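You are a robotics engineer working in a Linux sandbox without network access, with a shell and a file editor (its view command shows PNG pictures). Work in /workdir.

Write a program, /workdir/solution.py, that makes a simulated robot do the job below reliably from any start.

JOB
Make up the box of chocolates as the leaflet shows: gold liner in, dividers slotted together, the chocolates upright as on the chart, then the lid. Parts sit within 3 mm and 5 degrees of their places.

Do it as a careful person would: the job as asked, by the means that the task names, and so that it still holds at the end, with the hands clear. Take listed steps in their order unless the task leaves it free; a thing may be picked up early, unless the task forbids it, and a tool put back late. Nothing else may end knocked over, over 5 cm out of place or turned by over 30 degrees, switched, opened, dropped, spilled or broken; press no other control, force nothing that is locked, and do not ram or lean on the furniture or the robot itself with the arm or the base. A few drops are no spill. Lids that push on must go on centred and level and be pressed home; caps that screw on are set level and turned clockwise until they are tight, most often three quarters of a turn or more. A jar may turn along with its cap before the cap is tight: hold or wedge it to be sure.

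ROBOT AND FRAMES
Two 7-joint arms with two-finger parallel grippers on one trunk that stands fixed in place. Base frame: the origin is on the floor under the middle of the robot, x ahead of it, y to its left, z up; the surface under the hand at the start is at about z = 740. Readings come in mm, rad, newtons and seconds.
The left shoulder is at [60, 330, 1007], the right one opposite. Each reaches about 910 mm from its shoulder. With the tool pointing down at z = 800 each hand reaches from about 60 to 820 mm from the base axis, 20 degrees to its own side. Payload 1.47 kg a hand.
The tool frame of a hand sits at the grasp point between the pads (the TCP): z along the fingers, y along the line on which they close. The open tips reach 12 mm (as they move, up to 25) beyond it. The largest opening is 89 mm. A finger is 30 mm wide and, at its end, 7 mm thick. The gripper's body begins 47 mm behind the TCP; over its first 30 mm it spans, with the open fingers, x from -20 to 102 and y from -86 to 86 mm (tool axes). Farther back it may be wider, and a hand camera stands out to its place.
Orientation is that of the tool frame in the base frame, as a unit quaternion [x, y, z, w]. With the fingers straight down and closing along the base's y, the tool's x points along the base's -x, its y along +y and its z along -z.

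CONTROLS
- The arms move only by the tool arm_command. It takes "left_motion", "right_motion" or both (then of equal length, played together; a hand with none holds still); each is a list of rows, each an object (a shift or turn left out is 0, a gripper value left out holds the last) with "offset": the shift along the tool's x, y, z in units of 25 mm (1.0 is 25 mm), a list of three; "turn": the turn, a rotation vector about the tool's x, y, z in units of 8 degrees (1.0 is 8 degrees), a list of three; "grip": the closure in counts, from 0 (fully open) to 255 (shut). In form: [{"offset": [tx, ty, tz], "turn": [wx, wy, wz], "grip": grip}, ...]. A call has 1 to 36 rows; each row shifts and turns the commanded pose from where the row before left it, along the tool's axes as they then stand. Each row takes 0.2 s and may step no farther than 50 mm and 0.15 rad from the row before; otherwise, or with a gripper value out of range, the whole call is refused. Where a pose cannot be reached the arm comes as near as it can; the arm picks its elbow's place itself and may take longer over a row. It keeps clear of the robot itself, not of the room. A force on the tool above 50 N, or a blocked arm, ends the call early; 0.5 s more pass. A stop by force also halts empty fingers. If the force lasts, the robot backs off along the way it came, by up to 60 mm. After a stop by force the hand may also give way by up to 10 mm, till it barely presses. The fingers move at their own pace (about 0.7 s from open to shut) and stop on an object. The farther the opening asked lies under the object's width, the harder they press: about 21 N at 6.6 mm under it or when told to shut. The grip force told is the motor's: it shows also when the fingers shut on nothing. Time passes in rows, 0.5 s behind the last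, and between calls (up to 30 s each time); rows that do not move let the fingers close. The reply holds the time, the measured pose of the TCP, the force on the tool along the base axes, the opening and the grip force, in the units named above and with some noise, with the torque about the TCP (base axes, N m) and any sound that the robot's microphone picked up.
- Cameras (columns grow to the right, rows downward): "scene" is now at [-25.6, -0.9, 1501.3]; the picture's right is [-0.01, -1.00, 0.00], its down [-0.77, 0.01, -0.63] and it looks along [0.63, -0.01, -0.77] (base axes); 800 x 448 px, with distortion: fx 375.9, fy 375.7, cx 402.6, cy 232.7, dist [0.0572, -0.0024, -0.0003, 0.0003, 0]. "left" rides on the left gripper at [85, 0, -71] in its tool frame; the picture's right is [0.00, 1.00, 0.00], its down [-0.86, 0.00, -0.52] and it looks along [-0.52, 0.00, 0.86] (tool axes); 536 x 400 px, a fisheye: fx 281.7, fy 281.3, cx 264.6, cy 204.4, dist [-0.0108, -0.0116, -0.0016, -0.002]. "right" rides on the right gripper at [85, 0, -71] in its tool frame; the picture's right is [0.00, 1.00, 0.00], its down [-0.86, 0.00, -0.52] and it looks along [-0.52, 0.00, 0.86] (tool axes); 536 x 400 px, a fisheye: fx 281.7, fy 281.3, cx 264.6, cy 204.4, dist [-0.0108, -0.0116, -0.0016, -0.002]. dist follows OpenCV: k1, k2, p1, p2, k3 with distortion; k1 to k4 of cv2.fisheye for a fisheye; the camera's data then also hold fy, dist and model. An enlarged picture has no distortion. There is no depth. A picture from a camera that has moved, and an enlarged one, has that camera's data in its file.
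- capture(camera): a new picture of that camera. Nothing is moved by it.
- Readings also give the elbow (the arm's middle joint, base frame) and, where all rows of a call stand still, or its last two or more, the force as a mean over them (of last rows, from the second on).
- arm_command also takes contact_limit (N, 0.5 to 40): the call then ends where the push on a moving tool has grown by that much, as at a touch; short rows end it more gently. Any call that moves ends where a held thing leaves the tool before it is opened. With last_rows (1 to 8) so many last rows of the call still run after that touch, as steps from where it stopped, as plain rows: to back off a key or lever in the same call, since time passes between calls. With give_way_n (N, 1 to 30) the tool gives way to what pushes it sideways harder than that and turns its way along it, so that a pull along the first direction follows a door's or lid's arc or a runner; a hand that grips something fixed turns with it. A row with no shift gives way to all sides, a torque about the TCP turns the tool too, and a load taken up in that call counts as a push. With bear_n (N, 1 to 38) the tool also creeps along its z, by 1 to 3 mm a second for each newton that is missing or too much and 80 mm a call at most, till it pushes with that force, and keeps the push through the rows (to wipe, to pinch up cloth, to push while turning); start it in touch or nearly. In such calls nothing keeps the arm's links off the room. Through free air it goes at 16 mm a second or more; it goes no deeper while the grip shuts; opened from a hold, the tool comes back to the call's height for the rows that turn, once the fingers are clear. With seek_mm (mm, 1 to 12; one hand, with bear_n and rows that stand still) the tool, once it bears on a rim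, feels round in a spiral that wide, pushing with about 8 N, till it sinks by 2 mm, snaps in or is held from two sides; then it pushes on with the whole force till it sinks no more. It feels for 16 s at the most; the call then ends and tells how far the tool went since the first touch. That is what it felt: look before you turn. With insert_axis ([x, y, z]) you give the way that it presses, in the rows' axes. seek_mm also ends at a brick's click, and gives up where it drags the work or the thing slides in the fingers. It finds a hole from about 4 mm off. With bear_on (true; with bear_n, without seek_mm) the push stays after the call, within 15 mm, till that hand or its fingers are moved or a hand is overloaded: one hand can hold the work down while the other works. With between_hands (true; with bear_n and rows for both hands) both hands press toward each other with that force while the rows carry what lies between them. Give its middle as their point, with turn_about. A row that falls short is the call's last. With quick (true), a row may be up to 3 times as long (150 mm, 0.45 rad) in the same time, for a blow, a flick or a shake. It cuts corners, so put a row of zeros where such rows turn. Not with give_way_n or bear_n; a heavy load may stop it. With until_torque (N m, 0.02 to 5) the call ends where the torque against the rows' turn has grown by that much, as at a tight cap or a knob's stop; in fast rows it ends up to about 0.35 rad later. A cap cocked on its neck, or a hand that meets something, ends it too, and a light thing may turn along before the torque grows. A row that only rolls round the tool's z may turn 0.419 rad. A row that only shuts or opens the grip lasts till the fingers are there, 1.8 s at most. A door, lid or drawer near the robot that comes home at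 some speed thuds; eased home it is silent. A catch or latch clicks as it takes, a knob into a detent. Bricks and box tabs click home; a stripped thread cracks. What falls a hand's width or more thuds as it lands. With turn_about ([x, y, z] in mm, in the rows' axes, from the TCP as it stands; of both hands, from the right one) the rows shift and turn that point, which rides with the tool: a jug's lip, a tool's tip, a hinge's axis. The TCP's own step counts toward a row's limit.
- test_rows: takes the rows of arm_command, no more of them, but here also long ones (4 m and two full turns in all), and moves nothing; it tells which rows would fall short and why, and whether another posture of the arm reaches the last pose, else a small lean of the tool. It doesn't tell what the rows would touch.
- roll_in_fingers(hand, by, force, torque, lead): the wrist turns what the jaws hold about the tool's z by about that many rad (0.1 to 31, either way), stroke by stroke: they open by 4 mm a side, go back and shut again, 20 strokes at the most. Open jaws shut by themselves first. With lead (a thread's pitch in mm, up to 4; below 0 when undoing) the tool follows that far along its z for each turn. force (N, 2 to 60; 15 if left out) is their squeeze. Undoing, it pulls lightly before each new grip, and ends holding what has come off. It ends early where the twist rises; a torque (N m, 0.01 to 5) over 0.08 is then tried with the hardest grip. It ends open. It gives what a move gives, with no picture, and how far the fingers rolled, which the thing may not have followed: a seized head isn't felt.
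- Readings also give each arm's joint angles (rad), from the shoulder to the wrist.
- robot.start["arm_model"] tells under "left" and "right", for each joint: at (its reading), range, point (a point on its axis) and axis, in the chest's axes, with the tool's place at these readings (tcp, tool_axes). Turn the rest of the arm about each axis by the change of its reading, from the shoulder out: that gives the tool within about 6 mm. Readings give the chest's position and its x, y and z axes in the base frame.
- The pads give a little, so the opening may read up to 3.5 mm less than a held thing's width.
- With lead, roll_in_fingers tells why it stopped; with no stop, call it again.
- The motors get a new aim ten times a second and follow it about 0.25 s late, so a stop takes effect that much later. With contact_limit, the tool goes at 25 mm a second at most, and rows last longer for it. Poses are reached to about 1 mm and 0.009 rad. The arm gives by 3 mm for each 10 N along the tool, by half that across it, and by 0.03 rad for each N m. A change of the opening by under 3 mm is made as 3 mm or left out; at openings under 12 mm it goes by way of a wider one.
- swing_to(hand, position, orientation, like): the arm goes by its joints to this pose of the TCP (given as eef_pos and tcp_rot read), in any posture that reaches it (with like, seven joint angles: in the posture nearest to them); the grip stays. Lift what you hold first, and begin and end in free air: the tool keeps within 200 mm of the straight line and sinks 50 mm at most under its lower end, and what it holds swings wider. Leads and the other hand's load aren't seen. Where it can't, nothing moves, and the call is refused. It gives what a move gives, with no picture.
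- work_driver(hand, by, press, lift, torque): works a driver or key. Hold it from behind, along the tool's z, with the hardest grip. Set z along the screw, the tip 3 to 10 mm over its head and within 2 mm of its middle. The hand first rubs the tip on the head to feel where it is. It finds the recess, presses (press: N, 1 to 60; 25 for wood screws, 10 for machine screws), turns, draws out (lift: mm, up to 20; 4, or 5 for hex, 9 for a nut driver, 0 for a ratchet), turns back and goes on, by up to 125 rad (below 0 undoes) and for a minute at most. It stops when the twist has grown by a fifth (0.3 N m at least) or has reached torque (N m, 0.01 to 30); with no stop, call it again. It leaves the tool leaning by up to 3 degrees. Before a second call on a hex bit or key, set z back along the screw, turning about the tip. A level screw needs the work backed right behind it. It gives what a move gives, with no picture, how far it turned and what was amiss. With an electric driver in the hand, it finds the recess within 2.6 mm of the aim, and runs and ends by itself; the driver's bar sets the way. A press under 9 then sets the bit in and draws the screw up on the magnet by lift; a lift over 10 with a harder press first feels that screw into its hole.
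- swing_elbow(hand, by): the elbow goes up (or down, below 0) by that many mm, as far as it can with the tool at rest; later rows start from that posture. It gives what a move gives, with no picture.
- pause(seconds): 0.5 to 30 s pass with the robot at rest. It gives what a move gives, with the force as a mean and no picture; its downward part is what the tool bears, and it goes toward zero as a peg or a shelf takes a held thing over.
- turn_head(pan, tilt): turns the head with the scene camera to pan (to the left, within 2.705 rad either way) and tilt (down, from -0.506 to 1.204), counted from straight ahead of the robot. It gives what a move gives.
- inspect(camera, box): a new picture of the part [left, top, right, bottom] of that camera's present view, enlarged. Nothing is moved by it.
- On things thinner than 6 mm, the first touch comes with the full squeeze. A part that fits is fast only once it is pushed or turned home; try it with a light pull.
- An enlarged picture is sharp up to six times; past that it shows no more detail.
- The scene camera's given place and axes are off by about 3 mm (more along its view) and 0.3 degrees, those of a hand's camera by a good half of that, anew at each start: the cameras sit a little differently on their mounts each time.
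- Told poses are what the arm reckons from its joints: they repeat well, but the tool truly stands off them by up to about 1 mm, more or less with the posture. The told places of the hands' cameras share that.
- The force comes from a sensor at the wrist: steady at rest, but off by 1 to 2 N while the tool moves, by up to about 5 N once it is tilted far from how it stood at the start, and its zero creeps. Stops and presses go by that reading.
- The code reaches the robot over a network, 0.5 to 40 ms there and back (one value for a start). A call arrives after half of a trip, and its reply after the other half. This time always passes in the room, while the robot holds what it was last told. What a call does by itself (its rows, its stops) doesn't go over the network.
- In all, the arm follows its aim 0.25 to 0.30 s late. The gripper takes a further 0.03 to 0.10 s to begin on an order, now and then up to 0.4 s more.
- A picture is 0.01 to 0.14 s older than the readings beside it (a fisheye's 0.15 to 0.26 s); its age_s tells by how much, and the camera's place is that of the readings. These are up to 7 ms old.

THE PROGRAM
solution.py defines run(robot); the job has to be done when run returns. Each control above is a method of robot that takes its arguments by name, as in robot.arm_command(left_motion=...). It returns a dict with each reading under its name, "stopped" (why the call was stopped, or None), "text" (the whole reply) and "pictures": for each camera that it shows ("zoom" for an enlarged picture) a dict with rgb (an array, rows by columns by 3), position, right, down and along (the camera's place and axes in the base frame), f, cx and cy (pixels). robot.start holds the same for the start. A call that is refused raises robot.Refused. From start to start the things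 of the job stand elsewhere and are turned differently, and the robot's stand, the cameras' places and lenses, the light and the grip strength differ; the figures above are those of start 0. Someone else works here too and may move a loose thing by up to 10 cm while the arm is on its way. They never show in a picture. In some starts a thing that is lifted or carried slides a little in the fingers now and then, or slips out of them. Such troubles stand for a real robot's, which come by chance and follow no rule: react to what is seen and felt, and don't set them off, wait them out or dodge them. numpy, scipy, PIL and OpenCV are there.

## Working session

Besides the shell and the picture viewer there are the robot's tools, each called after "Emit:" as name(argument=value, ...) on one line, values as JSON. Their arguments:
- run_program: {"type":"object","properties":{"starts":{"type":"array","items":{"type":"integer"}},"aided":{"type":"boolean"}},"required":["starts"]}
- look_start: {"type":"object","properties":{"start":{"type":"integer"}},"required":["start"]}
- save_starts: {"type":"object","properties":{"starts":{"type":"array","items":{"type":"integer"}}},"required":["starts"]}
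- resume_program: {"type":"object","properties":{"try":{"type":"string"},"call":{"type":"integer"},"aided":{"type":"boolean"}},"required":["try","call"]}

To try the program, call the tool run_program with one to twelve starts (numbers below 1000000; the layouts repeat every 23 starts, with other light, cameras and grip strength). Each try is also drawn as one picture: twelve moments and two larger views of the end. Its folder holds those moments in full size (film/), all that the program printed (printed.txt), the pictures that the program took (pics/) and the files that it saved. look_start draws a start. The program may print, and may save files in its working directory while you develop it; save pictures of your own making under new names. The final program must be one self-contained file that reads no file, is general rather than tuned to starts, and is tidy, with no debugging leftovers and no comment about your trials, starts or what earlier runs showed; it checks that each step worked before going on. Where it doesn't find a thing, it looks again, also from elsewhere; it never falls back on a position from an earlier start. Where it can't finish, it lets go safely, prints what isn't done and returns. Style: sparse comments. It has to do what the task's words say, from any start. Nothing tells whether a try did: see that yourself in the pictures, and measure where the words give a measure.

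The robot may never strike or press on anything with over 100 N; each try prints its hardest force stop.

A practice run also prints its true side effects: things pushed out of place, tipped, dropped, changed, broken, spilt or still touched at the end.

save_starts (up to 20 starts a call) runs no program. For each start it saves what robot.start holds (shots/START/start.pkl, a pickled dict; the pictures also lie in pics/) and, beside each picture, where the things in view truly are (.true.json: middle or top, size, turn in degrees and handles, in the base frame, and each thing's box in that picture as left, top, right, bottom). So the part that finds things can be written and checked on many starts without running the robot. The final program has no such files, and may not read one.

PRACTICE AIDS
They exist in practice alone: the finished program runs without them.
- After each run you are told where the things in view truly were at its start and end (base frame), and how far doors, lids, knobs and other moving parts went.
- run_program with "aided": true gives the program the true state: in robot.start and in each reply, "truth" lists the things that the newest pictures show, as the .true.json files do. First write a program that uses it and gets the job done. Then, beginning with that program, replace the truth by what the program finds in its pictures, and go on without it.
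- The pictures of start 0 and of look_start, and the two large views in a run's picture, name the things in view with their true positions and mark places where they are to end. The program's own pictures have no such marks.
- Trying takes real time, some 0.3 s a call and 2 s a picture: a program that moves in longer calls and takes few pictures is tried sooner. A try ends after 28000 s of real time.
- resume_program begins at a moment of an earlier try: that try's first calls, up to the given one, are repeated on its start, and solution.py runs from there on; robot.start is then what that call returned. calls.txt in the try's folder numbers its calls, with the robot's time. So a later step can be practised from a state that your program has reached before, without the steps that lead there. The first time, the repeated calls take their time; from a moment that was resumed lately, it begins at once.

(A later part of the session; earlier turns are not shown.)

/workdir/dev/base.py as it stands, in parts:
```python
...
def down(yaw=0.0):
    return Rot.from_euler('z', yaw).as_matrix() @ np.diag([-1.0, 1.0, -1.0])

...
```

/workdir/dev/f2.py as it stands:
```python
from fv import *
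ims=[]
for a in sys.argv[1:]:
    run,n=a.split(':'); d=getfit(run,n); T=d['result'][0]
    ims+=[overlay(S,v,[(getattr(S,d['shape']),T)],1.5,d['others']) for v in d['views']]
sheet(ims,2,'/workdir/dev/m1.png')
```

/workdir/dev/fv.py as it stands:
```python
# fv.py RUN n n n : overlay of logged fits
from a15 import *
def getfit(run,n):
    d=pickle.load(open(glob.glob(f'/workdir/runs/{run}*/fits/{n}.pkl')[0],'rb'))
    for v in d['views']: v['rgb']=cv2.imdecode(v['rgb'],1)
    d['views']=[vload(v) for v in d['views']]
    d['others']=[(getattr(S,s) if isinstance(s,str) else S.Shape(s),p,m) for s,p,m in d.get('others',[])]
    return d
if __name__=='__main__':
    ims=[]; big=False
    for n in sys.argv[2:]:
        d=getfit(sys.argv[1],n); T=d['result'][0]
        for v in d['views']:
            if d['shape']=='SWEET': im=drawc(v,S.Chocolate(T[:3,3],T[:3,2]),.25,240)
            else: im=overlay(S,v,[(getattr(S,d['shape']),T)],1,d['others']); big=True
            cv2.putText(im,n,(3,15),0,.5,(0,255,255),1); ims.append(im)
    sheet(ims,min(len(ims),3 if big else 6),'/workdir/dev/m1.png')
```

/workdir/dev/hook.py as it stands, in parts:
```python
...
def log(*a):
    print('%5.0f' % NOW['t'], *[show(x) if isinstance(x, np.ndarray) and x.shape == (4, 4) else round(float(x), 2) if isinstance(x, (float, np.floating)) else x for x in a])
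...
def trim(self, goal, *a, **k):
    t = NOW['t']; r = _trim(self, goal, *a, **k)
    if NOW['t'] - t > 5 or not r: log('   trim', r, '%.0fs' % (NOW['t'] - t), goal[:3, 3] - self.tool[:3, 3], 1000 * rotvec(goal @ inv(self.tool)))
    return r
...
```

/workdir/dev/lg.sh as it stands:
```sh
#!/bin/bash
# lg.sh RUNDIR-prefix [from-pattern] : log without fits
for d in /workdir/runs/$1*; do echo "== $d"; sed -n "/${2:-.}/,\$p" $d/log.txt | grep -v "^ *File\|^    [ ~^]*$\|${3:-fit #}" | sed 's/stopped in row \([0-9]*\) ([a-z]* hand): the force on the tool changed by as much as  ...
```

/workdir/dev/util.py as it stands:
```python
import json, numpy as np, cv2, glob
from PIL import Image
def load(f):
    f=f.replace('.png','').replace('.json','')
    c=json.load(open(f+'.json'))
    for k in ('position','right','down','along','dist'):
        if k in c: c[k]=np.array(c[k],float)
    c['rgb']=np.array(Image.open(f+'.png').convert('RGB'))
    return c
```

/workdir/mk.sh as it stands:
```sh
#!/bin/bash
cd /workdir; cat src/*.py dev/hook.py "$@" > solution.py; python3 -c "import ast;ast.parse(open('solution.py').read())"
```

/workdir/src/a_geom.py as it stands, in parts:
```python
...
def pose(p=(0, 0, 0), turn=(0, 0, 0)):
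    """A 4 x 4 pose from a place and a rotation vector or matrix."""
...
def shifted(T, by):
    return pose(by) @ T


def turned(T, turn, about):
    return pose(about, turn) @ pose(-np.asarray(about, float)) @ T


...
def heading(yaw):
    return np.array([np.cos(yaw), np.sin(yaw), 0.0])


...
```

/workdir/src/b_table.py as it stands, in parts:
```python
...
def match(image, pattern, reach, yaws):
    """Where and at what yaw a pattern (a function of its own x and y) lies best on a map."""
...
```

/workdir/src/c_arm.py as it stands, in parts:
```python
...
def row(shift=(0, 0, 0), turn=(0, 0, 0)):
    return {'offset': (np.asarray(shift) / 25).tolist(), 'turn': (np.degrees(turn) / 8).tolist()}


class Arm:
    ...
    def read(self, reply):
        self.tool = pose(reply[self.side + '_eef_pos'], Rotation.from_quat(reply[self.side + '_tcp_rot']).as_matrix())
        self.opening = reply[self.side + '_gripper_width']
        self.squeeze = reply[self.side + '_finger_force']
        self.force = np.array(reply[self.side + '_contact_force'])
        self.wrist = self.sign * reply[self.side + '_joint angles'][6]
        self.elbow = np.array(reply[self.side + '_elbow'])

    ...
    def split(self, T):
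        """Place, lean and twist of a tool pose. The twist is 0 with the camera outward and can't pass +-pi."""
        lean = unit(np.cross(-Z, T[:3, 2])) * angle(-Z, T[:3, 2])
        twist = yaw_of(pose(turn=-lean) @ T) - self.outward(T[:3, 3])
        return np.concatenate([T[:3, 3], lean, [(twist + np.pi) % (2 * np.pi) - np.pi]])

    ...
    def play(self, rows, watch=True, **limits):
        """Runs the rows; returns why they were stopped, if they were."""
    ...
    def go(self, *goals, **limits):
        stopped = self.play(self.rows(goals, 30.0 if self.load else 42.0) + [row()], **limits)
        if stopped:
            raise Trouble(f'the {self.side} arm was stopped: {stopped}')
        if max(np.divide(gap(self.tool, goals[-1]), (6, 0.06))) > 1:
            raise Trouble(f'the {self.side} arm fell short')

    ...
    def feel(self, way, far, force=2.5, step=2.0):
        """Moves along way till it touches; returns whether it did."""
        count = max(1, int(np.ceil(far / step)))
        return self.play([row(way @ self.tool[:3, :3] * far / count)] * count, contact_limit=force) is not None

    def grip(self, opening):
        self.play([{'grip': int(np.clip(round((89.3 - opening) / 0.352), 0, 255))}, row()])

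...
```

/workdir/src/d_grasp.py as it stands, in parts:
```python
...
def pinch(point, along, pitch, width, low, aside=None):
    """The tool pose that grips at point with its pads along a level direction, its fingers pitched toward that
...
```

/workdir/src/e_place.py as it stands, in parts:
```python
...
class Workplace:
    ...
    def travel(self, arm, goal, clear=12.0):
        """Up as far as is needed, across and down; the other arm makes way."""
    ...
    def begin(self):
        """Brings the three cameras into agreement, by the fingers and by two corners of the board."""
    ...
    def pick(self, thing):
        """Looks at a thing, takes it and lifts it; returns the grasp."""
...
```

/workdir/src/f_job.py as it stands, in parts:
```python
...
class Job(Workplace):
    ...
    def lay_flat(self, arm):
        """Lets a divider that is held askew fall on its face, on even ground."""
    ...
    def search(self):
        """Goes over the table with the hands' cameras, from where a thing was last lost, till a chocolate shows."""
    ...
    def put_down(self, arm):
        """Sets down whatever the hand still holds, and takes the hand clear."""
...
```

```bash
cd /workdir && for s in 105 109 112 114; do echo == $s; grep "CYCLE\|LOST\|Error\|Trouble" runs/033_start$s/log.txt | sed 's/array//g' | cut -c1-170; done; tail -5 runs/033_start109/log.txt
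```

```text
== 105
   61 CYCLE 0 long divider depth 11.58 (([ 0.79, -0.51, -0.48]), 0) (([ 0.09, -0.17, -0.88]), 0) (([ 1.05,  0.3 , -0.88]), 1)
   95 CYCLE 1 long divider depth 10.07 (([ 1.8 , -0.09,  0.04]), 1) (([1.86, 0.1 , 0.33]), 1) (([ 1.63, -0.09,  0.34]), 1)
  120 LOST 2 the long divider slipped in the fingers [430.5  -0.5 854.7] 0.0 (([ 30.98,  20.57, -82.5 ]), 0)
  146 CYCLE 3 long divider depth 9.87 (([ 1.05,  0.11, -0.27]), 0) (([0.71, 0.17, 0.42]), 0) (([1.01, 0.3 , 0.53]), 0)
  177 CYCLE 4 long divider depth 10.94 (([0.77, 0.06, 0.26]), 1) (([ 0.37, -0.  ,  0.06]), 0) (([ 0.21, -0.73, -0.44]), 0)
  215 CYCLE 5 long divider depth 10.67 (([ 0.51, -0.14, -0.77]), 1) (([ 0.58, -0.09, -0.77]), 0) (([ 0.88,  0.26, -0.97]), 0)
  248 CYCLE 6 long divider depth 10.18 (([ 0.6 , -0.22, -1.08]), 1) (([ 0.98, -0.14, -0.78]), 1) (([ 1.17, -0.25, -1.08]), 1)
  283 CYCLE 7 long divider depth 10.06 (([ 0.46, -0.3 , -0.26]), 0) (([ 0.64, -0.34, -0.45]), 1) (([ 0.08, -0.08, -3.46]), 0)
  313 CYCLE 8 long divider depth 10.0 (([-0.45, -0.47, -0.3 ]), 0) (([ 0.15,  0.03, -0.2 ]), 0) (([ 0.53, -0.21, -1.2 ]), 0)
  350 CYCLE 9 long divider depth 8.82 (([0.37, 0.28, 1.36]), 0) (([ 0.53, -0.04,  1.34]), 1) (([ 0.94, -0.55,  1.  ]), 0)
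  383 CYCLE 10 long divider depth 10.52 (([ 0.91,  0.01, -1.12]), 0) (([ 1.38,  0.1 , -0.61]), 0) (([ 0.78,  0.23, -0.41]), 0)
  411 LOST 11 the long divider slipped in the fingers [ 522.5 -132.7  856.1] 0.0 (([-45.35, -35.2 , -84.52]), 0)
  437 CYCLE 12 short divider depth 10.84 (([ 0.19,  0.19, -0.74]), 1) (([ 0.75, -0.21, -0.54]), 0) (([ 0.51, -0.14, -0.84]), 1)
  470 CYCLE 13 short divider depth 11.45 (([ 0.22, -0.27, -1.16]), 1) (([ 0.7 ,  0.39, -1.75]), 1) (([ 0.16, -0.26, -0.76]), 1)
  503 CYCLE 14 short divider depth 10.95 (([-0.14, -0.44, -1.25]), 0) (([-0.01,  0.3 , -1.85]), 1) (([ 0.27,  0.32, -1.55]), 0)
  536 CYCLE 15 short divider depth 10.13 (([-0.06, -0.37, -0.83]), 0) (([ 0.82,  0.21, -2.74]), 0) (([ 0.44, -0.57, -2.33]), 0)
  569 LOST 16 the short divider slipped in the fingers [443.7 -33.4 857.5] 0.0 (([ 55.27,  20.08, -84.62]), 0)
  594 CYCLE 17 short divider depth 10.28 (([ 0.11,  0.2 , -0.98]), 1) (([ 0.52,  0.57, -1.27]), 0) (([ 0.5 , -0.5 , -1.38]), 0)
  630 CYCLE 18 short divider depth 11.33 (([ 0.85, -0.57, -0.22]), 0) (([ 0.55, -0.47, -0.62]), 0) (([ 1.03,  0.2 , -0.73]), 1)
  662 CYCLE 19 short divider depth 11.38 (([ 0.92,  0.15, -0.69]), 1) (([ 0.45,  0.16, -0.49]), 0) (([ 0.38, -0.21, -0.68]), 1)
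  705 CYCLE 20 short divider depth 10.15 (([0.75, 0.29, 0.74]), 1) (([ 0.14, -0.14,  0.95]), 0) (([ 0.8 , -0.67,  1.06]), 1)
  738 CYCLE 21 short divider depth 10.68 (([ 0.63, -0.58,  0.52]), 0) (([0.65, 0.45, 0.52]), 0) (([ 0.27, -0.37,  0.22]), 0)
== 109
    raise Trouble(f'the {self.load.name} slipped in the fingers')
<run_path>.Trouble: the long divider slipped in the fingers
    log('LOST', cycle, t, arm.tool[:3, 3], arm.opening, where(arm, d))
UnboundLocalError: cannot access local variable 'arm' where it is not associated with a value
== 112
   67 CYCLE 0 long divider depth 9.97 (([-0.28,  0.36, -0.67]), 0) (([ 0.19, -0.87, -1.06]), 0) (([-0.54, -0.2 , -1.07]), 0)
   84 LOST 1 the long divider is not where it was [ 654.3 -369.9  837. ] 12.8 (([-39.79,   2.22,  -7.32]), 0)
  113 LOST 2 the long divider slipped in the fingers [ 549.2 -177.8  858.6] 0.0 (([-52.  , -47.87, -70.49]), 93)
  145 CYCLE 3 short divider depth 10.15 (([-0.9 ,  0.5 , -0.74]), 0) (([-1.33, -0.84, -0.84]), 0) (([-1.57,  0.07, -0.64]), 0)
  189 CYCLE 4 short divider depth 11.01 (([-0.17, -0.47,  0.09]), 0) (([-1.07, -0.74, -0.51]), 0) (([-0.74, -0.2 , -0.51]), 0)
  220 CYCLE 5 short divider depth 10.83 (([-0.72,  0.09, -0.83]), 0) (([-0.98, -0.27, -0.64]), 0) (([-0.58, -0.24, -0.23]), 0)
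  233 LOST 6 the short divider is not where it was [ 589.7 -387.8  844.3] 12.8 (([-0.33, -9.45, -8.52]), 90)
  268 CYCLE 7 short divider depth 10.12 (([-0.72, -0.03, -0.12]), 0) (([-1.29, -0.7 ,  0.29]), 0) (([-0.35, -0.2 , -0.42]), 0)
  310 CYCLE 8 short divider depth 10.4 (([-1.41,  0.1 , -0.5 ]), 1) (([-1.22, -0.64, -1.  ]), 0) (([-0.71, -0.19, -1.2 ]), 1)
  345 CYCLE 9 short divider depth 11.04 (([-0.74, -0.31, -1.44]), 0) (([-0.31, -0.04, -1.04]), 0) (([-0.58,  0.53, -1.54]), 0)
  353 LOST 10 the short divider is not where it was [ 618.8 -387.8  844.8] 12.8 (([-0.59, -8.56, -9.16]), 90)
  387 CYCLE 11 short divider depth 9.77 (([-0.27, -0.19, -0.37]), 0) (([-0.18, -0.48, -0.77]), 0) (([-0.47, -0.1 , -0.17]), 1)
  438 CYCLE 12 short divider depth 10.53 (([-0.35,  0.04, -1.64]), 0) (([-0.55,  0.  , -1.64]), 0) (([-0.76, -0.32, -0.93]), 1)
  496 CYCLE 13 short divider depth 10.27 (([-0.89,  0.18, -1.46]), 4) (([-0.68,  0.03, -1.58]), 0) (([-0.1, -0.4, -0.7]), 4)
  567 CYCLE 14 short divider depth 8.48 (([ 0.21, -0.43,  0.52]), 0) (([ 0.19, -0.5 ,  0.61]), 0) (([ 0.31, -0.33,  0.62]), 0)
  613 CYCLE 15 short divider depth 10.82 (([-1.13, -0.3 , -1.12]), 0) (([-0.77, -0.3 , -0.72]), 0) (([-1.07, -0.1 , -1.02]), 0)
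  672 CYCLE 16 short divider depth 9.63 (([-1.38,  0.29, -0.62]), 1) (([-0.51, -0.18, -0.82]), 0) (([-0.84, -0.14, -0.52]), 0)
  687 LOST 17 the short divider is not where it was [ 531.3 -272.7  843.9] 12.8 (([-1.31, -9.28, -8.54]), 90)
== 114
   61 CYCLE 0 long divider depth 10.48 (([-0.42, -0.03, -0.98]), 0) (([-0.71, -0.51, -0.58]), 1) (([-0.58, -0.07, -1.38]), 0)
  100 CYCLE 1 long divider depth 10.07 (([-0.92, -0.3 , -1.26]), 0) (([-1.3 ,  0.33, -1.05]), 1) (([-0.58,  0.04, -1.37]), 0)
  130 LOST 2 the long divider slipped in the fingers [ 669.6 -330.5  807.5] 0.0 (([ -0.41,  -8.35, -20.55]), 90)
  154 CYCLE 3 long divider depth 10.67 (([ 0.16, -0.34, -1.77]), 1) (([-0.7 , -0.64, -1.27]), 0) (([-0.01, -0.03, -1.77]), 0)
  195 CYCLE 4 long divider depth 10.45 (([-0.88, -0.43, -1.05]), 0) (([ 0.02,  0.4 , -0.85]), 0) (([ 0.06, -0.08, -1.45]), 0)
  238 CYCLE 5 long divider depth 10.24 (([-0.35,  0.02, -1.04]), 1) (([ 0.62,  0.1 , -0.94]), 1) (([ 0.48,  0.18, -1.64]), 1)
  260 LOST 6 the long divider is not where it was [ 757.8 -337.5  845.6] 12.8 (([ 0.42,  9.02, -9.3 ]), 90)
  286 CYCLE 7 short divider depth 10.34 (([ 0.09,  0.03, -0.64]), 0) (([-0.34,  0.1 , -0.13]), 0) (([-0.78, -0.13, -0.53]), 0)
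  314 CYCLE 8 short divider depth 11.08 (([-0.18, -0.49, -0.47]), 22) (([-0.4 ,  0.  , -0.67]), 0) (([-0.83, -0.77, -0.67]), 22)
  343 CYCLE 9 short divider depth 10.07 (([-0.43, -0.84, -0.57]), 19) (([-0.18, -0.57, -1.17]), 0) (([-0.32, -0.22, -1.11]), 19)
  376 LOST 10 the short divider slipped in the fingers [ 575.8 -227.7  813.5] 0.0 (([ -1.74, -19.74, -19.53]), 90)
  400 CYCLE 11 short divider depth 9.78 (([-0.51, -0.53, -0.48]), 0) (([-0.39, -0.74, -0.68]), 1) (([-0.48, -0.03, -1.18]), 0)
  434 CYCLE 12 short divider depth 10.85 (([-0.3 ,  0.1 , -0.75]), 0) (([-0.37,  0.23, -1.05]), 0) (([-0.57,  0.26, -1.15]), 0)
  464 CYCLE 13 short divider depth 9.93 (([ 0.13, -0.6 ,  0.07]), 0) (([-0.2 ,  0.43, -0.13]), 0) (([-0.03, -0.5 , -0.03]), 0)
  500 CYCLE 14 short divider depth 9.95 (([-0.4 , -0.26, -1.36]), 1) (([ 0.35, -0.56, -1.75]), 0) (([-0.03,  0.17, -1.15]), 0)
  525 LOST 15 the short divider slipped in the fingers [ 604.  -278.6  857. ] 0.0 (([  1.59,   9.91, -71.83]), 90)
  548 LOST 16 the short divider slipped in the fingers [ 507.3 -105.2  856.5] 0.0 (([-48.68, -38.  , -83.66]), 0)
  File "solution.py", line 1974, in work
    log('LOST', cycle, t, arm.tool[:3, 3], arm.opening, where(arm, d))
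                          ^^^
UnboundLocalError: cannot access local variable 'arm' where it is not associated with a value
   54 end, real 46 s
```

```bash
cd /workdir
cat > dev/e24.py <<'E'

def work(self):
    self.begin()
    d = self.dividers[0]
    def where(arm):
        r = self.robot.capture(camera=arm.side)
        t = r.get('truth'); t = t if isinstance(t, list) else (t or {}).get('things', [])
        return min((x for x in t if x['name'] == d.name), key=lambda x: np.linalg.norm(x['centre'] - d.middle), default=None)
    arm = self.pick(d).arm
    self.lay_flat(arm)
    for pitch, roll, force, asked in [(0, 0, 0, 0), (0, 0, 6, 0), (0, 0, 15, 0), (0.3, 0, 6, 0), (0.6, 0, 6, 0), (-0.3, 0, 6, 0), (0.3, 0, 15, 0), (0, 0.15, 6, 0), (0, 0, 25, 0), (0, 0, 6, 0)]:
        t = where(arm); log('TRUE', t['centre'], t['yaw'], t['tilt'])
        yaw = np.radians(t['yaw']) % np.pi - np.pi
        c = np.array(t['centre'], float)
        d.pose = pose(c, yaw * Z) @ pose(turn=np.pi / 2 * X) @ pose(-9 * Z)
        T = pinch(c + 20 * heading(yaw), heading(yaw), pitch, 18, 1.0)
        T = turned(T, roll * heading(yaw), c)
        arm.grip(28)
        self.travel(arm, shifted(T, 14 * Z), 0.0)
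        arm.trim(shifted(T, 12 * Z))
        arm.feel(-Z, 16, 2.5)
        z0 = (arm.tool - T)[2, 3]
        lim = dict(bear_n=force, insert_axis=(-Z @ arm.tool[:3, :3]).tolist()) if force else {}
        try:
            if force: arm.play([row()] * 6, **lim)
        except self.robot.Refused as e:
            log('REFUSED', e); lim = dict(bear_n=force); arm.play([row()] * 6, **lim)
        z1, f1 = (arm.tool - T)[2, 3], arm.force
        arm.play([{'grip': 255}] + [row()] * 2, **lim)
        z2, f2, w = (arm.tool - T)[2, 3], arm.force, arm.opening
        arm.go(shifted(arm.tool, 15 * Z))
        log('TRY', pitch, roll, force, 'z', z0, z1, z2, f1, f2, 'w', w, arm.opening, where(arm)['centre'])
        if arm.opening > 5:
            arm.feel(-Z, 16, 2.5)
        arm.grip(30)
        arm.go(shifted(arm.tool, 40 * Z))
    for arm in self.arms: self.put_down(arm)
Job.work = work
E
./mk.sh dev/e24.py
```

```text
(no output)
```

Emit:
run_program(starts=[104], aided=true)

```text
start 104: the program ran to its end; ended at 103 s after 70 calls; force stops 0; side effects: cb long is still touched; picture: runs/034_start104/film.png
truly, at the start (base frame, mm): red box bottom middle [438.0, -38.0, 752.0], turned -86.0 degrees; gold liner middle [737.0, 230.0, 758.0], turned -90.0 degrees; long divider middle [620.0, -280.0, 762.0], turned -90.0 degrees; long divider middle [650.0, -280.0, 762.0], turned -90.0 degrees; short divider middle [530.0, -280.0, 762.0], turned -90.0 degrees; short divider middle [560.0, -280.0, 762.0], turned -90.0 degrees; short divider middle [590.0, -280.0, 762.0], turned -90.0 degrees; raspberry chocolate middle [613.0, 205.0, 758.0], turned 133.0 degrees; white chocolate middle [363.0, 230.0, 750.0], turned -30.0 degrees; green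 tea chocolate middle [570.0, 46.0, 758.0], turned -106.0 degrees; dark chocolate middle [560.0, 375.0, 758.0], turned -90.0 degrees; gold foil chocolate middle [476.0, 86.0, 758.0], turned 36.0 degrees; strawberry chocolate middle [537.0, 242.0, 758.0], turned 118.0 degrees; strawberry chocolate middle [450.0, 239.0, 750.0], turned 178.0 degrees; gold foil chocolate middle [761.0, 70.0, 760.0], turned 156.0 degrees; dark chocolate middle [649.0, 380.0, 758.0], turned 83.0 degrees
truly, at the end (base frame, mm): red box bottom middle [438.0, -38.0, 752.0], turned -86.0 degrees; gold liner middle [737.0, 230.0, 758.0], turned -90.0 degrees; long divider middle [312.0, -2.0, 749.0], turned -90.0 degrees; long divider middle [649.0, -280.0, 762.0], turned -90.0 degrees; short divider middle [529.0, -280.0, 762.0], turned -90.0 degrees; short divider middle [559.0, -280.0, 762.0], turned -90.0 degrees; short divider middle [589.0, -280.0, 762.0], turned -90.0 degrees; raspberry chocolate middle [613.0, 205.0, 758.0], turned 133.0 degrees; white chocolate middle [363.0, 230.0, 750.0], turned -30.0 degrees; green tea chocolate middle [570.0, 46.0, 758.0], turned -106.0 degrees; dark chocolate middle [560.0, 375.0, 758.0], turned -90.0 degrees; gold foil chocolate middle [476.0, 86.0, 758.0], turned 36.0 degrees; strawberry chocolate middle [537.0, 242.0, 758.0], turned 118.0 degrees; strawberry chocolate middle [450.0, 239.0, 750.0], turned 178.0 degrees; gold foil chocolate middle [761.0, 70.0, 760.0], turned 156.0 degrees; dark chocolate middle [649.0, 380.0, 758.0], turned 83.0 degrees
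```

```bash
cd /workdir && dev/lg.sh 034 lay_flat 'fit #\|stop' | tail -40
```

```text
== /workdir/runs/034_start104
   52 lay_flat
   60 TRUE [312.0, -1.0, 741.0] -90.0 90
   74 TRY 0 0 0 z -0.5 -0.5 -0.3 [0. 0. 0.] [ 0.6 -0.2  0.4] w 18.1 18.1 [311.0, -1.0, 756.0]
   78 TRUE [312.0, -1.0, 741.0] -90.0 90
   89 TRY 0 0 6 z -0.3 -0.4 -0.3 [-1.7 -1.4  4.9] [ 0.3 -0.3  6.3] w 18.1 18.1 [313.0, -1.0, 754.0]
   93 TRUE [312.0, -1.0, 741.0] -90.0 90
Traceback (most recent call last):
<run_path>.Trouble: the right arm fell short
  103 end, real 55 s
```

```bash
cd /workdir && for s in 102 104 111; do grep -B4 "not in the fingers\|met something" runs/032_start$s/log.txt | grep -v "fit #" | sed 's/stopped in row \([0-9]*\) ([a-z]* hand): the force on the tool changed by as much as was asked; the commanded[^[]*/touch \1 /' | cut -c1-150 | head -24; done
```

```text
  277    stop right touch 12 [ 658.  -179.4  793.7] F [-0.1 -0.4  0.3] w 21.9
  277   TROUBLE the fingers met something at the long divider
--
  327    stop right touch 11 [ 658.3 -178.9  794.3] F [0.  0.1 0.5] w 24.8
  327   TROUBLE the fingers met something at the long divider
--
  446    stop right touch 10 [ 658.8 -264.   794.4] F [-0.2 -0.2  0.6] w 22.7
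  446   TROUBLE the fingers met something at the long divider
--
  522    stop right touch 11 [ 658.4 -161.2  794.3] F [-0.2  0.   0.5] w 22.7
  522   TROUBLE the fingers met something at the long divider
--
  576    stop right touch 11 [ 658.  -213.1  794. ] F [0.2 0.  0.6] w 22.7
  576   TROUBLE the fingers met something at the long divider
--
  626    stop right touch 11 [ 658.3 -280.2  793.9] F [-0.4  0.   1. ] w 22.7
  626   TROUBLE the fingers met something at the long divider
  725   TRUE [([550.0, -280.0, 761.0], None)]
  749   TROUBLE the short divider is not in the fingers
--
  774   TRUE [([544.0, -280.0, 761.0], None)]
  795   TROUBLE the short divider is not in the fingers
--
  819   TRUE [([543.0, -280.0, 761.0], None)]
  846   TROUBLE the short divider is not in the fingers
--
  869   TRUE [([546.0, -280.0, 761.0], None)]
  891   TROUBLE the short divider is not in the fingers
--
  915   TRUE [([540.0, -280.0, 761.0], None)]
  945   TROUBLE the short divider is not in the fingers
--
  969   TRUE [([540.0, -280.0, 761.0], None)]
  997   TROUBLE the short divider is not in the fingers
  259   TRUE [([649.0, -204.0, 758.0], None)]
  284   TROUBLE the long divider is not in the fingers
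--
  308   TRUE [([652.0, -204.0, 758.0], None)]
  338   TROUBLE the long divider is not in the fingers
--
  360   TRUE [([652.0, -204.0, 758.0], None)]
  391   TROUBLE the long divider is not in the fingers
--
  414   TRUE [([652.0, -204.0, 758.0], None)]
  442   TROUBLE the long divider is not in the fingers
--
  467   TRUE [([653.0, -204.0, 758.0], None)]
  493   TROUBLE the long divider is not in the fingers
--
  648   TRUE [([581.0, -215.0, 749.0], None)]
  671   TROUBLE the short divider is not in the fingers
--
  695   TRUE [([578.0, -214.0, 749.0], None)]
  719   TROUBLE the short divider is not in the fingers
--
  743   TRUE [([578.0, -214.0, 749.0], None)]
  767   TROUBLE the short divider is not in the fingers
--
```

```bash
cd /workdir && dev/lg.sh 032_start102 DROP 'strip\|elbow' | sed -n 1,32p; cd dev; python3 f2.py 032_start102:$(grep "locate LONG" ../runs/032_start102/log.txt | sed -n 5p | sed 's/.*#\([0-9]*\).*/\1/') && python3 -c "
from PIL import Image; i=Image.open('m1.png'); print(i.size); i.resize((i.size[0]*2//3,i.size[1]*2//3)).save('m2.png')"
```

```text
== /workdir/runs/032_start102
  126 DROP at row 2 of 11
  128   TROUBLE the long divider slipped in the fingers
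  139 look_round 12 box [566.8    0.72 747.32] [-0.04 -0.07 89.71] board [645.71  30.76 739.95] [-0.   -0.    0.12]
  139 fit_divider long divider
  151   seek [ 617.81 -228.22  752.91] -90.0 0.6 -> [ 619.63 -229.07  762.51] [-89.87   0.81] 0.89
  151   TRUE [([620.0, -230.0, 762.0], None)]
  171    fit #16 locate LONG [ 1.39 -0.08  0.14] [-0.07 -0.06 -0.05] q 0.96
  175    fit #17 locate LONG [-0.63  0.16  0.02] [-0.21 -0.09  0.08] q 1.0
  175    fit #18 locate LONG [0.36 0.11 0.08] [ 0.57 -0.12 -0.04] q 0.98
  183   picked right w 1.9 N 24.2 split [-0.    0.01  0.    1.4 ] stretch 496 turn None
  186    fit #19 see_base LINER [0.49 0.11 0.36] [-0.02 -0.07  0.31] q 0.99
  186    fit #20 see_load LONG [ 0.4  -0.15  0.04] [ 0.01 -0.01 -0.09] q 1.0
  188    fit #21 see_base LINER [-0.25  0.29  0.41] [-0.01 -0.07 -0.  ] q 0.97
  188    fit #22 see_load LONG [ 0.06 -0.05 -0.07] [ 0.03  0.01 -0.03] q 1.0
  196    trim True 8s [0.   0.02 0.31] [ 1.73  1.44 -0.4 ]
  201    stop right touch 18 [588.7   1.  790.4] F [ 0.  -0.3  0.1] w 1.9
  201   lowered [-0.62  0.69  0.89] [ 0.16 -0.18  0.18]
  204    fit #23 confirm LONG [-0.51  0.47  0.43] [-1.02 -0.28  0.02] q 1.0
  204   confirm [0.6  0.83 0.85] 1.0
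  204 fit_divider long divider [ 647.81 -228.22  752.91]
  215    fit #24 locate LONG [2.36 1.28 0.4 ] [ 0.15 -0.08  0.17] q 1.0
  217    fit #25 locate LONG [-0.45  0.47  0.35] [-0.04 -0.1   0.02] q 1.0
  217    fit #26 locate LONG [ 0.26 -0.05  0.23] [ 0.29 -0.01 -0.01] q 0.98
  225   picked right w 1.9 N 24.0 split [-0.   -0.01  0.    1.41] stretch 521 turn None
  225 DROP at row 2 of 12
  228   TROUBLE the long divider slipped in the fingers
  238 look_round 12 box [566.4    0.96 748.09] [ 0.05 -0.21 90.02] board [645.71  30.76 739.95] [-0.   -0.    0.12]
  238 fit_divider long divider
  250   seek [ 658.23 -224.88  770.57] 89.84 0.66 -> [ 657.86 -229.63  762.85] [90.28 86.43] 0.91
  250   TRUE [([658.0, -230.0, 761.0], None)]
  265    fit #28 locate LONG [0.02 0.39 0.22] [ 4.33 -0.23 -0.13] q 0.84
(1608, 804)
```

View /workdir/dev/m2.png

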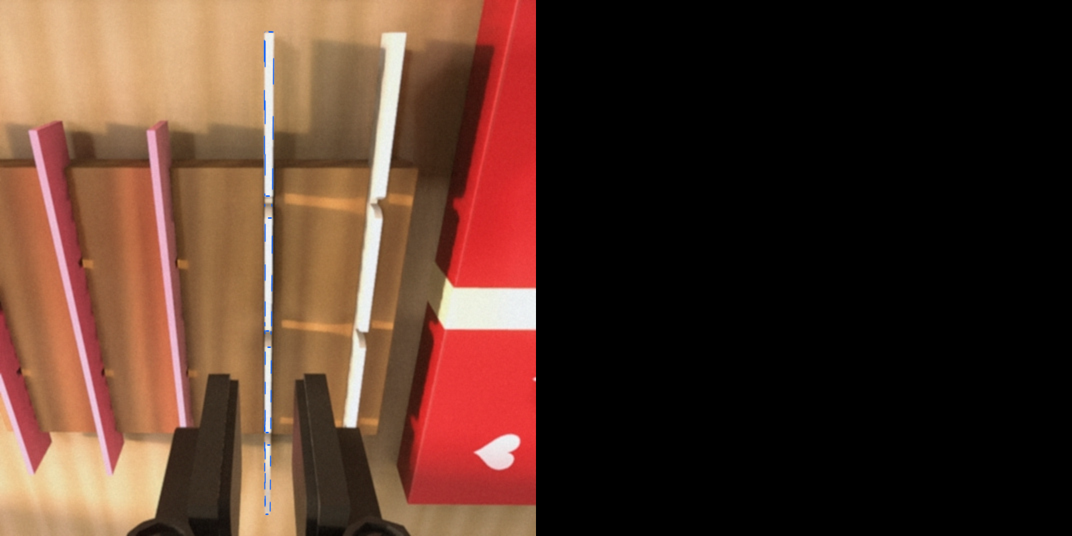

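```bash
cd /workdir && python3 - <<'E'
import glob,re
for d in sorted(glob.glob('runs/0[0-3]*')):
    n=int(d[5:8])
    if n<19 or n in (26,27,28,29,30,31,32,34): continue
    try: L=open(d+'/log.txt').read().split('\n')
    except: continue
    pick=None
    for i,l in enumerate(L):
        m=re.match(r'\s*(\d+)\s+picked',l)
        if m: pick=int(m.group(1))
        if re.search('stop .*(left the|leaves|slip|lost|no longer)',l) or ('stop' in l and 'force on the tool' not in l and re.match(r'\s*\d+\s+stop',l)):
            t=int(l.split()[0]); print(d[5:], 'dt',t-(pick or 0), re.sub(r'stopped.*?:','',l)[6:150][:60], re.search(r'\[.*?\]',l).group(0), '|', L[i+1].strip()[:60])
E
```

```text
024_start101 dt 29    stop right  the held thing left the tool; the commanded p [ 659.3 -279.9  808.2] | Traceback (most recent call last):
025_start105 dt 50    stop right  the held thing left the tool; the commanded p [ 700.1 -379.4  809.8] | 172   TROUBLE the long divider slipped in the fingers
025_start105 dt 2    stop right  the held thing left the tool; the commanded p [ 576.7 -265.8  817.4] | 331   TROUBLE the short divider slipped in the fingers
025_start106 dt 3    stop left  the held thing left the tool; the commanded po [391.7 239.4 791.9] | 524   TROUBLE the chocolate slipped in the fingers
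025_start109 dt 33    stop left  the held thing left the tool; the commanded po [726.2 280.1 809. ] | 85   TROUBLE the liner slipped in the fingers
025_start109 dt 26    stop right  the held thing left the tool; the commanded p [ 639.8 -231.2  808.8] | 655   TROUBLE the short divider slipped in the fingers
025_start112 dt 41    stop right  the held thing left the tool; the commanded p [ 558.8 -330.1  810.7] | 262   TROUBLE the short divider slipped in the fingers
025_start112 dt 4    stop left  the held thing left the tool; the commanded po [454.9 -74.2 811.3] | 818   TROUBLE the chocolate slipped in the fingers
025_start114 dt 3    stop right  the held thing left the tool; the commanded p [ 471.2 -104.4  831.5] | 237   TROUBLE the short divider slipped in the fingers
025_start114 dt 2    stop left  the held thing left the tool; the commanded po [521.  181.1 812.4] | 584   TROUBLE the chocolate slipped in the fingers
025_start114 dt 3    stop left  the held thing left the tool; the commanded po [434.4  98.5 812.9] | 782   TROUBLE the chocolate slipped in the fingers
033_start105 dt 4    stop right  the held thing left the tool; the commanded p [430.5  -0.5 854.7] | 120 LOST 2 the long divider slipped in the fingers [430.5  -
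033_start105 dt 6    stop right  the held thing left the tool; the commanded p [ 522.5 -132.7  856.1] | 411 LOST 11 the long divider slipped in the fingers [ 522.5 
033_start105 dt 3    stop right  the held thing left the tool; the commanded p [443.7 -33.4 857.5] | 569 LOST 16 the short divider slipped in the fingers [443.7 
033_start109 dt 54    stop right  the held thing left the tool; the commanded p [ 669.9 -230.9  805.9] | Traceback (most recent call last):
033_start112 dt 7    stop right  the held thing left the tool; the commanded p [ 549.2 -177.8  858.6] | 113 LOST 2 the long divider slipped in the fingers [ 549.2 -
033_start114 dt 39    stop right  the held thing left the tool; the commanded p [ 669.6 -330.5  807.5] | 130 LOST 2 the long divider slipped in the fingers [ 669.6 -
033_start114 dt 41    stop right  the held thing left the tool; the commanded p [ 575.8 -227.7  813.5] | 376 LOST 10 the short divider slipped in the fingers [ 575.8
033_start114 dt 1    stop right  the held thing left the tool; the commanded p [ 604.  -278.6  857. ] | 525 LOST 15 the short divider slipped in the fingers [ 604. 
033_start114 dt 6    stop right  the held thing left the tool; the commanded p [ 507.3 -105.2  856.5] | 548 LOST 16 the short divider slipped in the fingers [ 507.3
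```

```bash
cd /workdir && cat src/b_table.py | sed -n 95,183p; cat dev/lib.py | head -40; nproc
```

```text
        """A map of heights for all that is neither bare table nor one of the things."""
        other = (smooth(self.grey, 2) < 0.5) & ~self.covered([self.board, self.leaflet], 8) & ~self.covered(things, 8)
        other = ndimage.grey_opening(ndimage.grey_closing(other | ~self.open & ~self.covered([self.leaflet]), 9), 5)
        depth = CELL * ndimage.distance_transform_edt(other)
        return np.maximum.reduce([self.ground, self.leaflet.top(), other * (TABLE + np.minimum(10 + 1.5 * depth, 45))])

    def rests(self, shape, point, yaw, ground):
        """The poses in which a flat-bottomed thing may lie there; over an edge it may tip or not."""
        spots = np.stack(np.meshgrid(*[np.linspace(shape.lo[i], shape.hi[i], 25) for i in (0, 1)], 0), -1).reshape(-1, 3)
        ground, planes = ground[cells(apply(pose(point, yaw * Z), spots))], []
        for weight in (0 * X, 25 * X, -25 * X, 25 * Y, -25 * Y):
            plane = optimize.linprog(weight + Z, -(spots + Z), -ground, bounds=(None, None)).x
            if all(abs(plane - other)[:2].max() > 0.02 for other in planes):
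                planes.append(plane)
        return [pose([*point[:2], c], yaw * Z) @ pose(turn=[b, -a, 0]) for a, b, c in planes]

    def find(self, shape, beside=(), over=()):
        """The pose of the box, the liner or the lid, which may lie over other things; None if it doesn't show."""
        if shape is LINER:
            image = band(self.yellow, 0.6, 2, 0.12) * band(self.red, 0.08, 0.55)
        else:
            image = band(self.red, 0.72, 2, 0.2)
        if shape is BOX:
            image = ndimage.grey_opening(image, 9) - 2 * (ndimage.grey_closing(image, 17) - image)
        size = shape.hi - shape.lo
        pattern = ribboned if shape is LID else oblong(size[0] + 4, size[1] + 4, 12)
        point, yaw, score = match(image * self.open * ~self.covered(beside), pattern, 132, np.radians(np.arange(0, 180, 3)))
        fits, rise = [], 20 if shape is LID else size[2] / 2
        for ground in [self.ground] + [np.maximum(self.ground, thing.top()) for thing in over]:
            for T in self.rests(shape, self.seen_at(point, TABLE + 6 + rise), yaw, ground):
                T[:2, 3] = self.seen_at(point, T[2, 3] + rise)[:2]
                fits.append(fit(self.views, shape, T, [4, 4, 0.5, 0.006, 0.006, 0.04]))
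        T, quality = max(fits, key=lambda result: result[1])
        if quality < 0.6:
            fits.append(sure_fit(self.views, shape, T, [3, 3, 2, 0.04, 0.04, 0.03]))
        T, quality = max(fits, key=lambda result: result[1])
        return T if score > 0.35 and quality > 0.5 else None

    def find_rack(self):
        """The pose of the rack, by the middle one of its three pink dividers; the white ones lie along its y."""
        pink = band(self.red, 0.33, 0.85, 0.1) * band(self.yellow, -0.4, 0.12, 0.1)
        point, yaw, score = match(pink * self.open, barred, 92, np.radians(np.arange(0, 180, 3)))
        line = np.outer(np.arange(-78, 79, 2), X) + 60 * Y
        T = min((pose(point, turn * Z) for turn in (yaw, yaw + np.pi)), key=lambda T: self.yellow[cells(apply(T, line))].mean())
        T[:3, 3] = self.seen_at(point, self.ground[cells(point)] + 17) - 12 * Z
        return T if score > 0.4 else None

    def changes(self, before, gone, near):
        """Places, yaws and scores of straight edges that are new since a divider was taken from its place."""
        def edges(image):
            return np.linalg.norm(np.gradient(smooth(image, 1.5), axis=(0, 1)), axis=(0, -1))

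        def line(x, y):
            return np.exp(-y * y / 8) * np.where(abs(x) < half, 1.0, -1.0 * (abs(x) < half + 12))

        now, half = np.log(self.rgb + 12), gone.shape.hi[0]
        change = np.minimum(edges(now), edges(now - np.log(before.rgb + 12)))
        change = change / (change + 0.06) * self.open * ~self.covered([gone], 4) * (np.linalg.norm(MAP - near, axis=-1) < 330)
        for _ in range(3):
            point, yaw, score = match(change, line, 100, np.radians(np.arange(0, 180, 2)))
            yield point, yaw, score
            change *= ~self.covered([Thing(Shape([((-half, -22, 0), (half, 22, 1))]), pose(point, yaw * Z))])

    def blobs(self, things):
        """Places where a patch of a chocolate's colour and size has a dark cup on its near side."""
        coarse = np.uint8(np.clip(self.light[::2, ::2] * 70 + 128, 0, 255))
        light = self.light - (cv2.medianBlur(coarse, 15).repeat(2, 0).repeat(2, 1) - 128.0) / 70
        dark = np.clip(-2 * light - 0.4, 0, 1) * band(self.red, -0.1, 0.6, 0.2)
        cup = smooth(dark, 3)[cells(MAP + 17 * unit((self.eye - MAP) * [1, 1, 0]))]
        cup *= self.open & ~self.covered(things, 1)
        found, places = [], []
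        for kind, ((middle, spread), _) in DOMES.items():
            like = np.exp(-0.5 * (((self.colours[..., :2] + 0.05 - middle[:2]) / np.add(spread[:2], 0.08)) ** 2).sum(-1))
            like = smooth(like * (dark if kind == 'dark' else band(light, -0.05 if kind == 'white' else -0.6, 2, 0.4)), 6)
            value = cup * (like - (0.3 if kind == 'white' else 0.7) * smooth(like, 17))
            peaks = (value == ndimage.maximum_filter(value, 11)) & (value > 0.03)
            found += sorted(zip(value[peaks], map(tuple, MAP[peaks])), reverse=True)[:20]
        for _, point in sorted(found, reverse=True):
            if all(np.linalg.norm(point - other) > 9 for other in places):
                places.append(np.array(point))
        return places

    def find_chocolates(self, things):
        fits = []
        for point in self.blobs(things):
            centre = self.seen_at(point, self.ground[cells(point)] + 14) - 3.5 * Z
            view = max(self.views, key=lambda v: np.minimum(v.project(centre), v.size - v.project(centre)).min())
            fits.append(fit_chocolate([view], centre, [3, 3, 0.5], Z, 0.15, 200))
        return [Chocolate(sweet.place, Z, sweet.kind) for sweet in distinct(fits, 2.9)]
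import sys; sys.path.insert(0,'/workdir/dev')
import glob,types,time,pickle,json,os
from util import *; from draw import *
S=types.ModuleType('S'); exec(compile(''.join(open(f).read() for f in sorted(glob.glob('/workdir/src/*.py'))),'S','exec'),S.__dict__)
np.set_printoptions(precision=2,suppress=True,linewidth=220)
def vload(d):
    v=S.View.__new__(S.View); v.__dict__.update(d); v.rgb=d['rgb'].astype(np.float32); v.size=np.array(v.rgb.shape[1::-1])
    v.screens=[(S.Shape(b),p) for b,p in d['screens']] if 'screens' in d else [] if d.get('tool') is None else [(S.gripper(d['opening']),d['tool'])]
    return v
def data(run,name='data'):
    return pickle.load(open(glob.glob(f'/workdir/runs/{run}*/{name}.pkl')[0],'rb'))
def show(T):
    return '%s %s' % (np.round(T[:3, 3], 2), np.round(np.degrees(S.rotvec(T)), 2))
def truth(layout):
    seen={}
    for f in glob.glob(f'/workdir/shots/{layout%23}/pics/*.true.json'):
        for t in json.load(open(f))['things']: seen[(t['name'],tuple(t['centre']))]=t
    return [seen[k] for k in sorted(seen)]
RUNS=sorted(glob.glob('/workdir/runs/01[123]*/data.pkl'),key=lambda f:int(f.split('start')[1].split('/')[0])%23)
2
```

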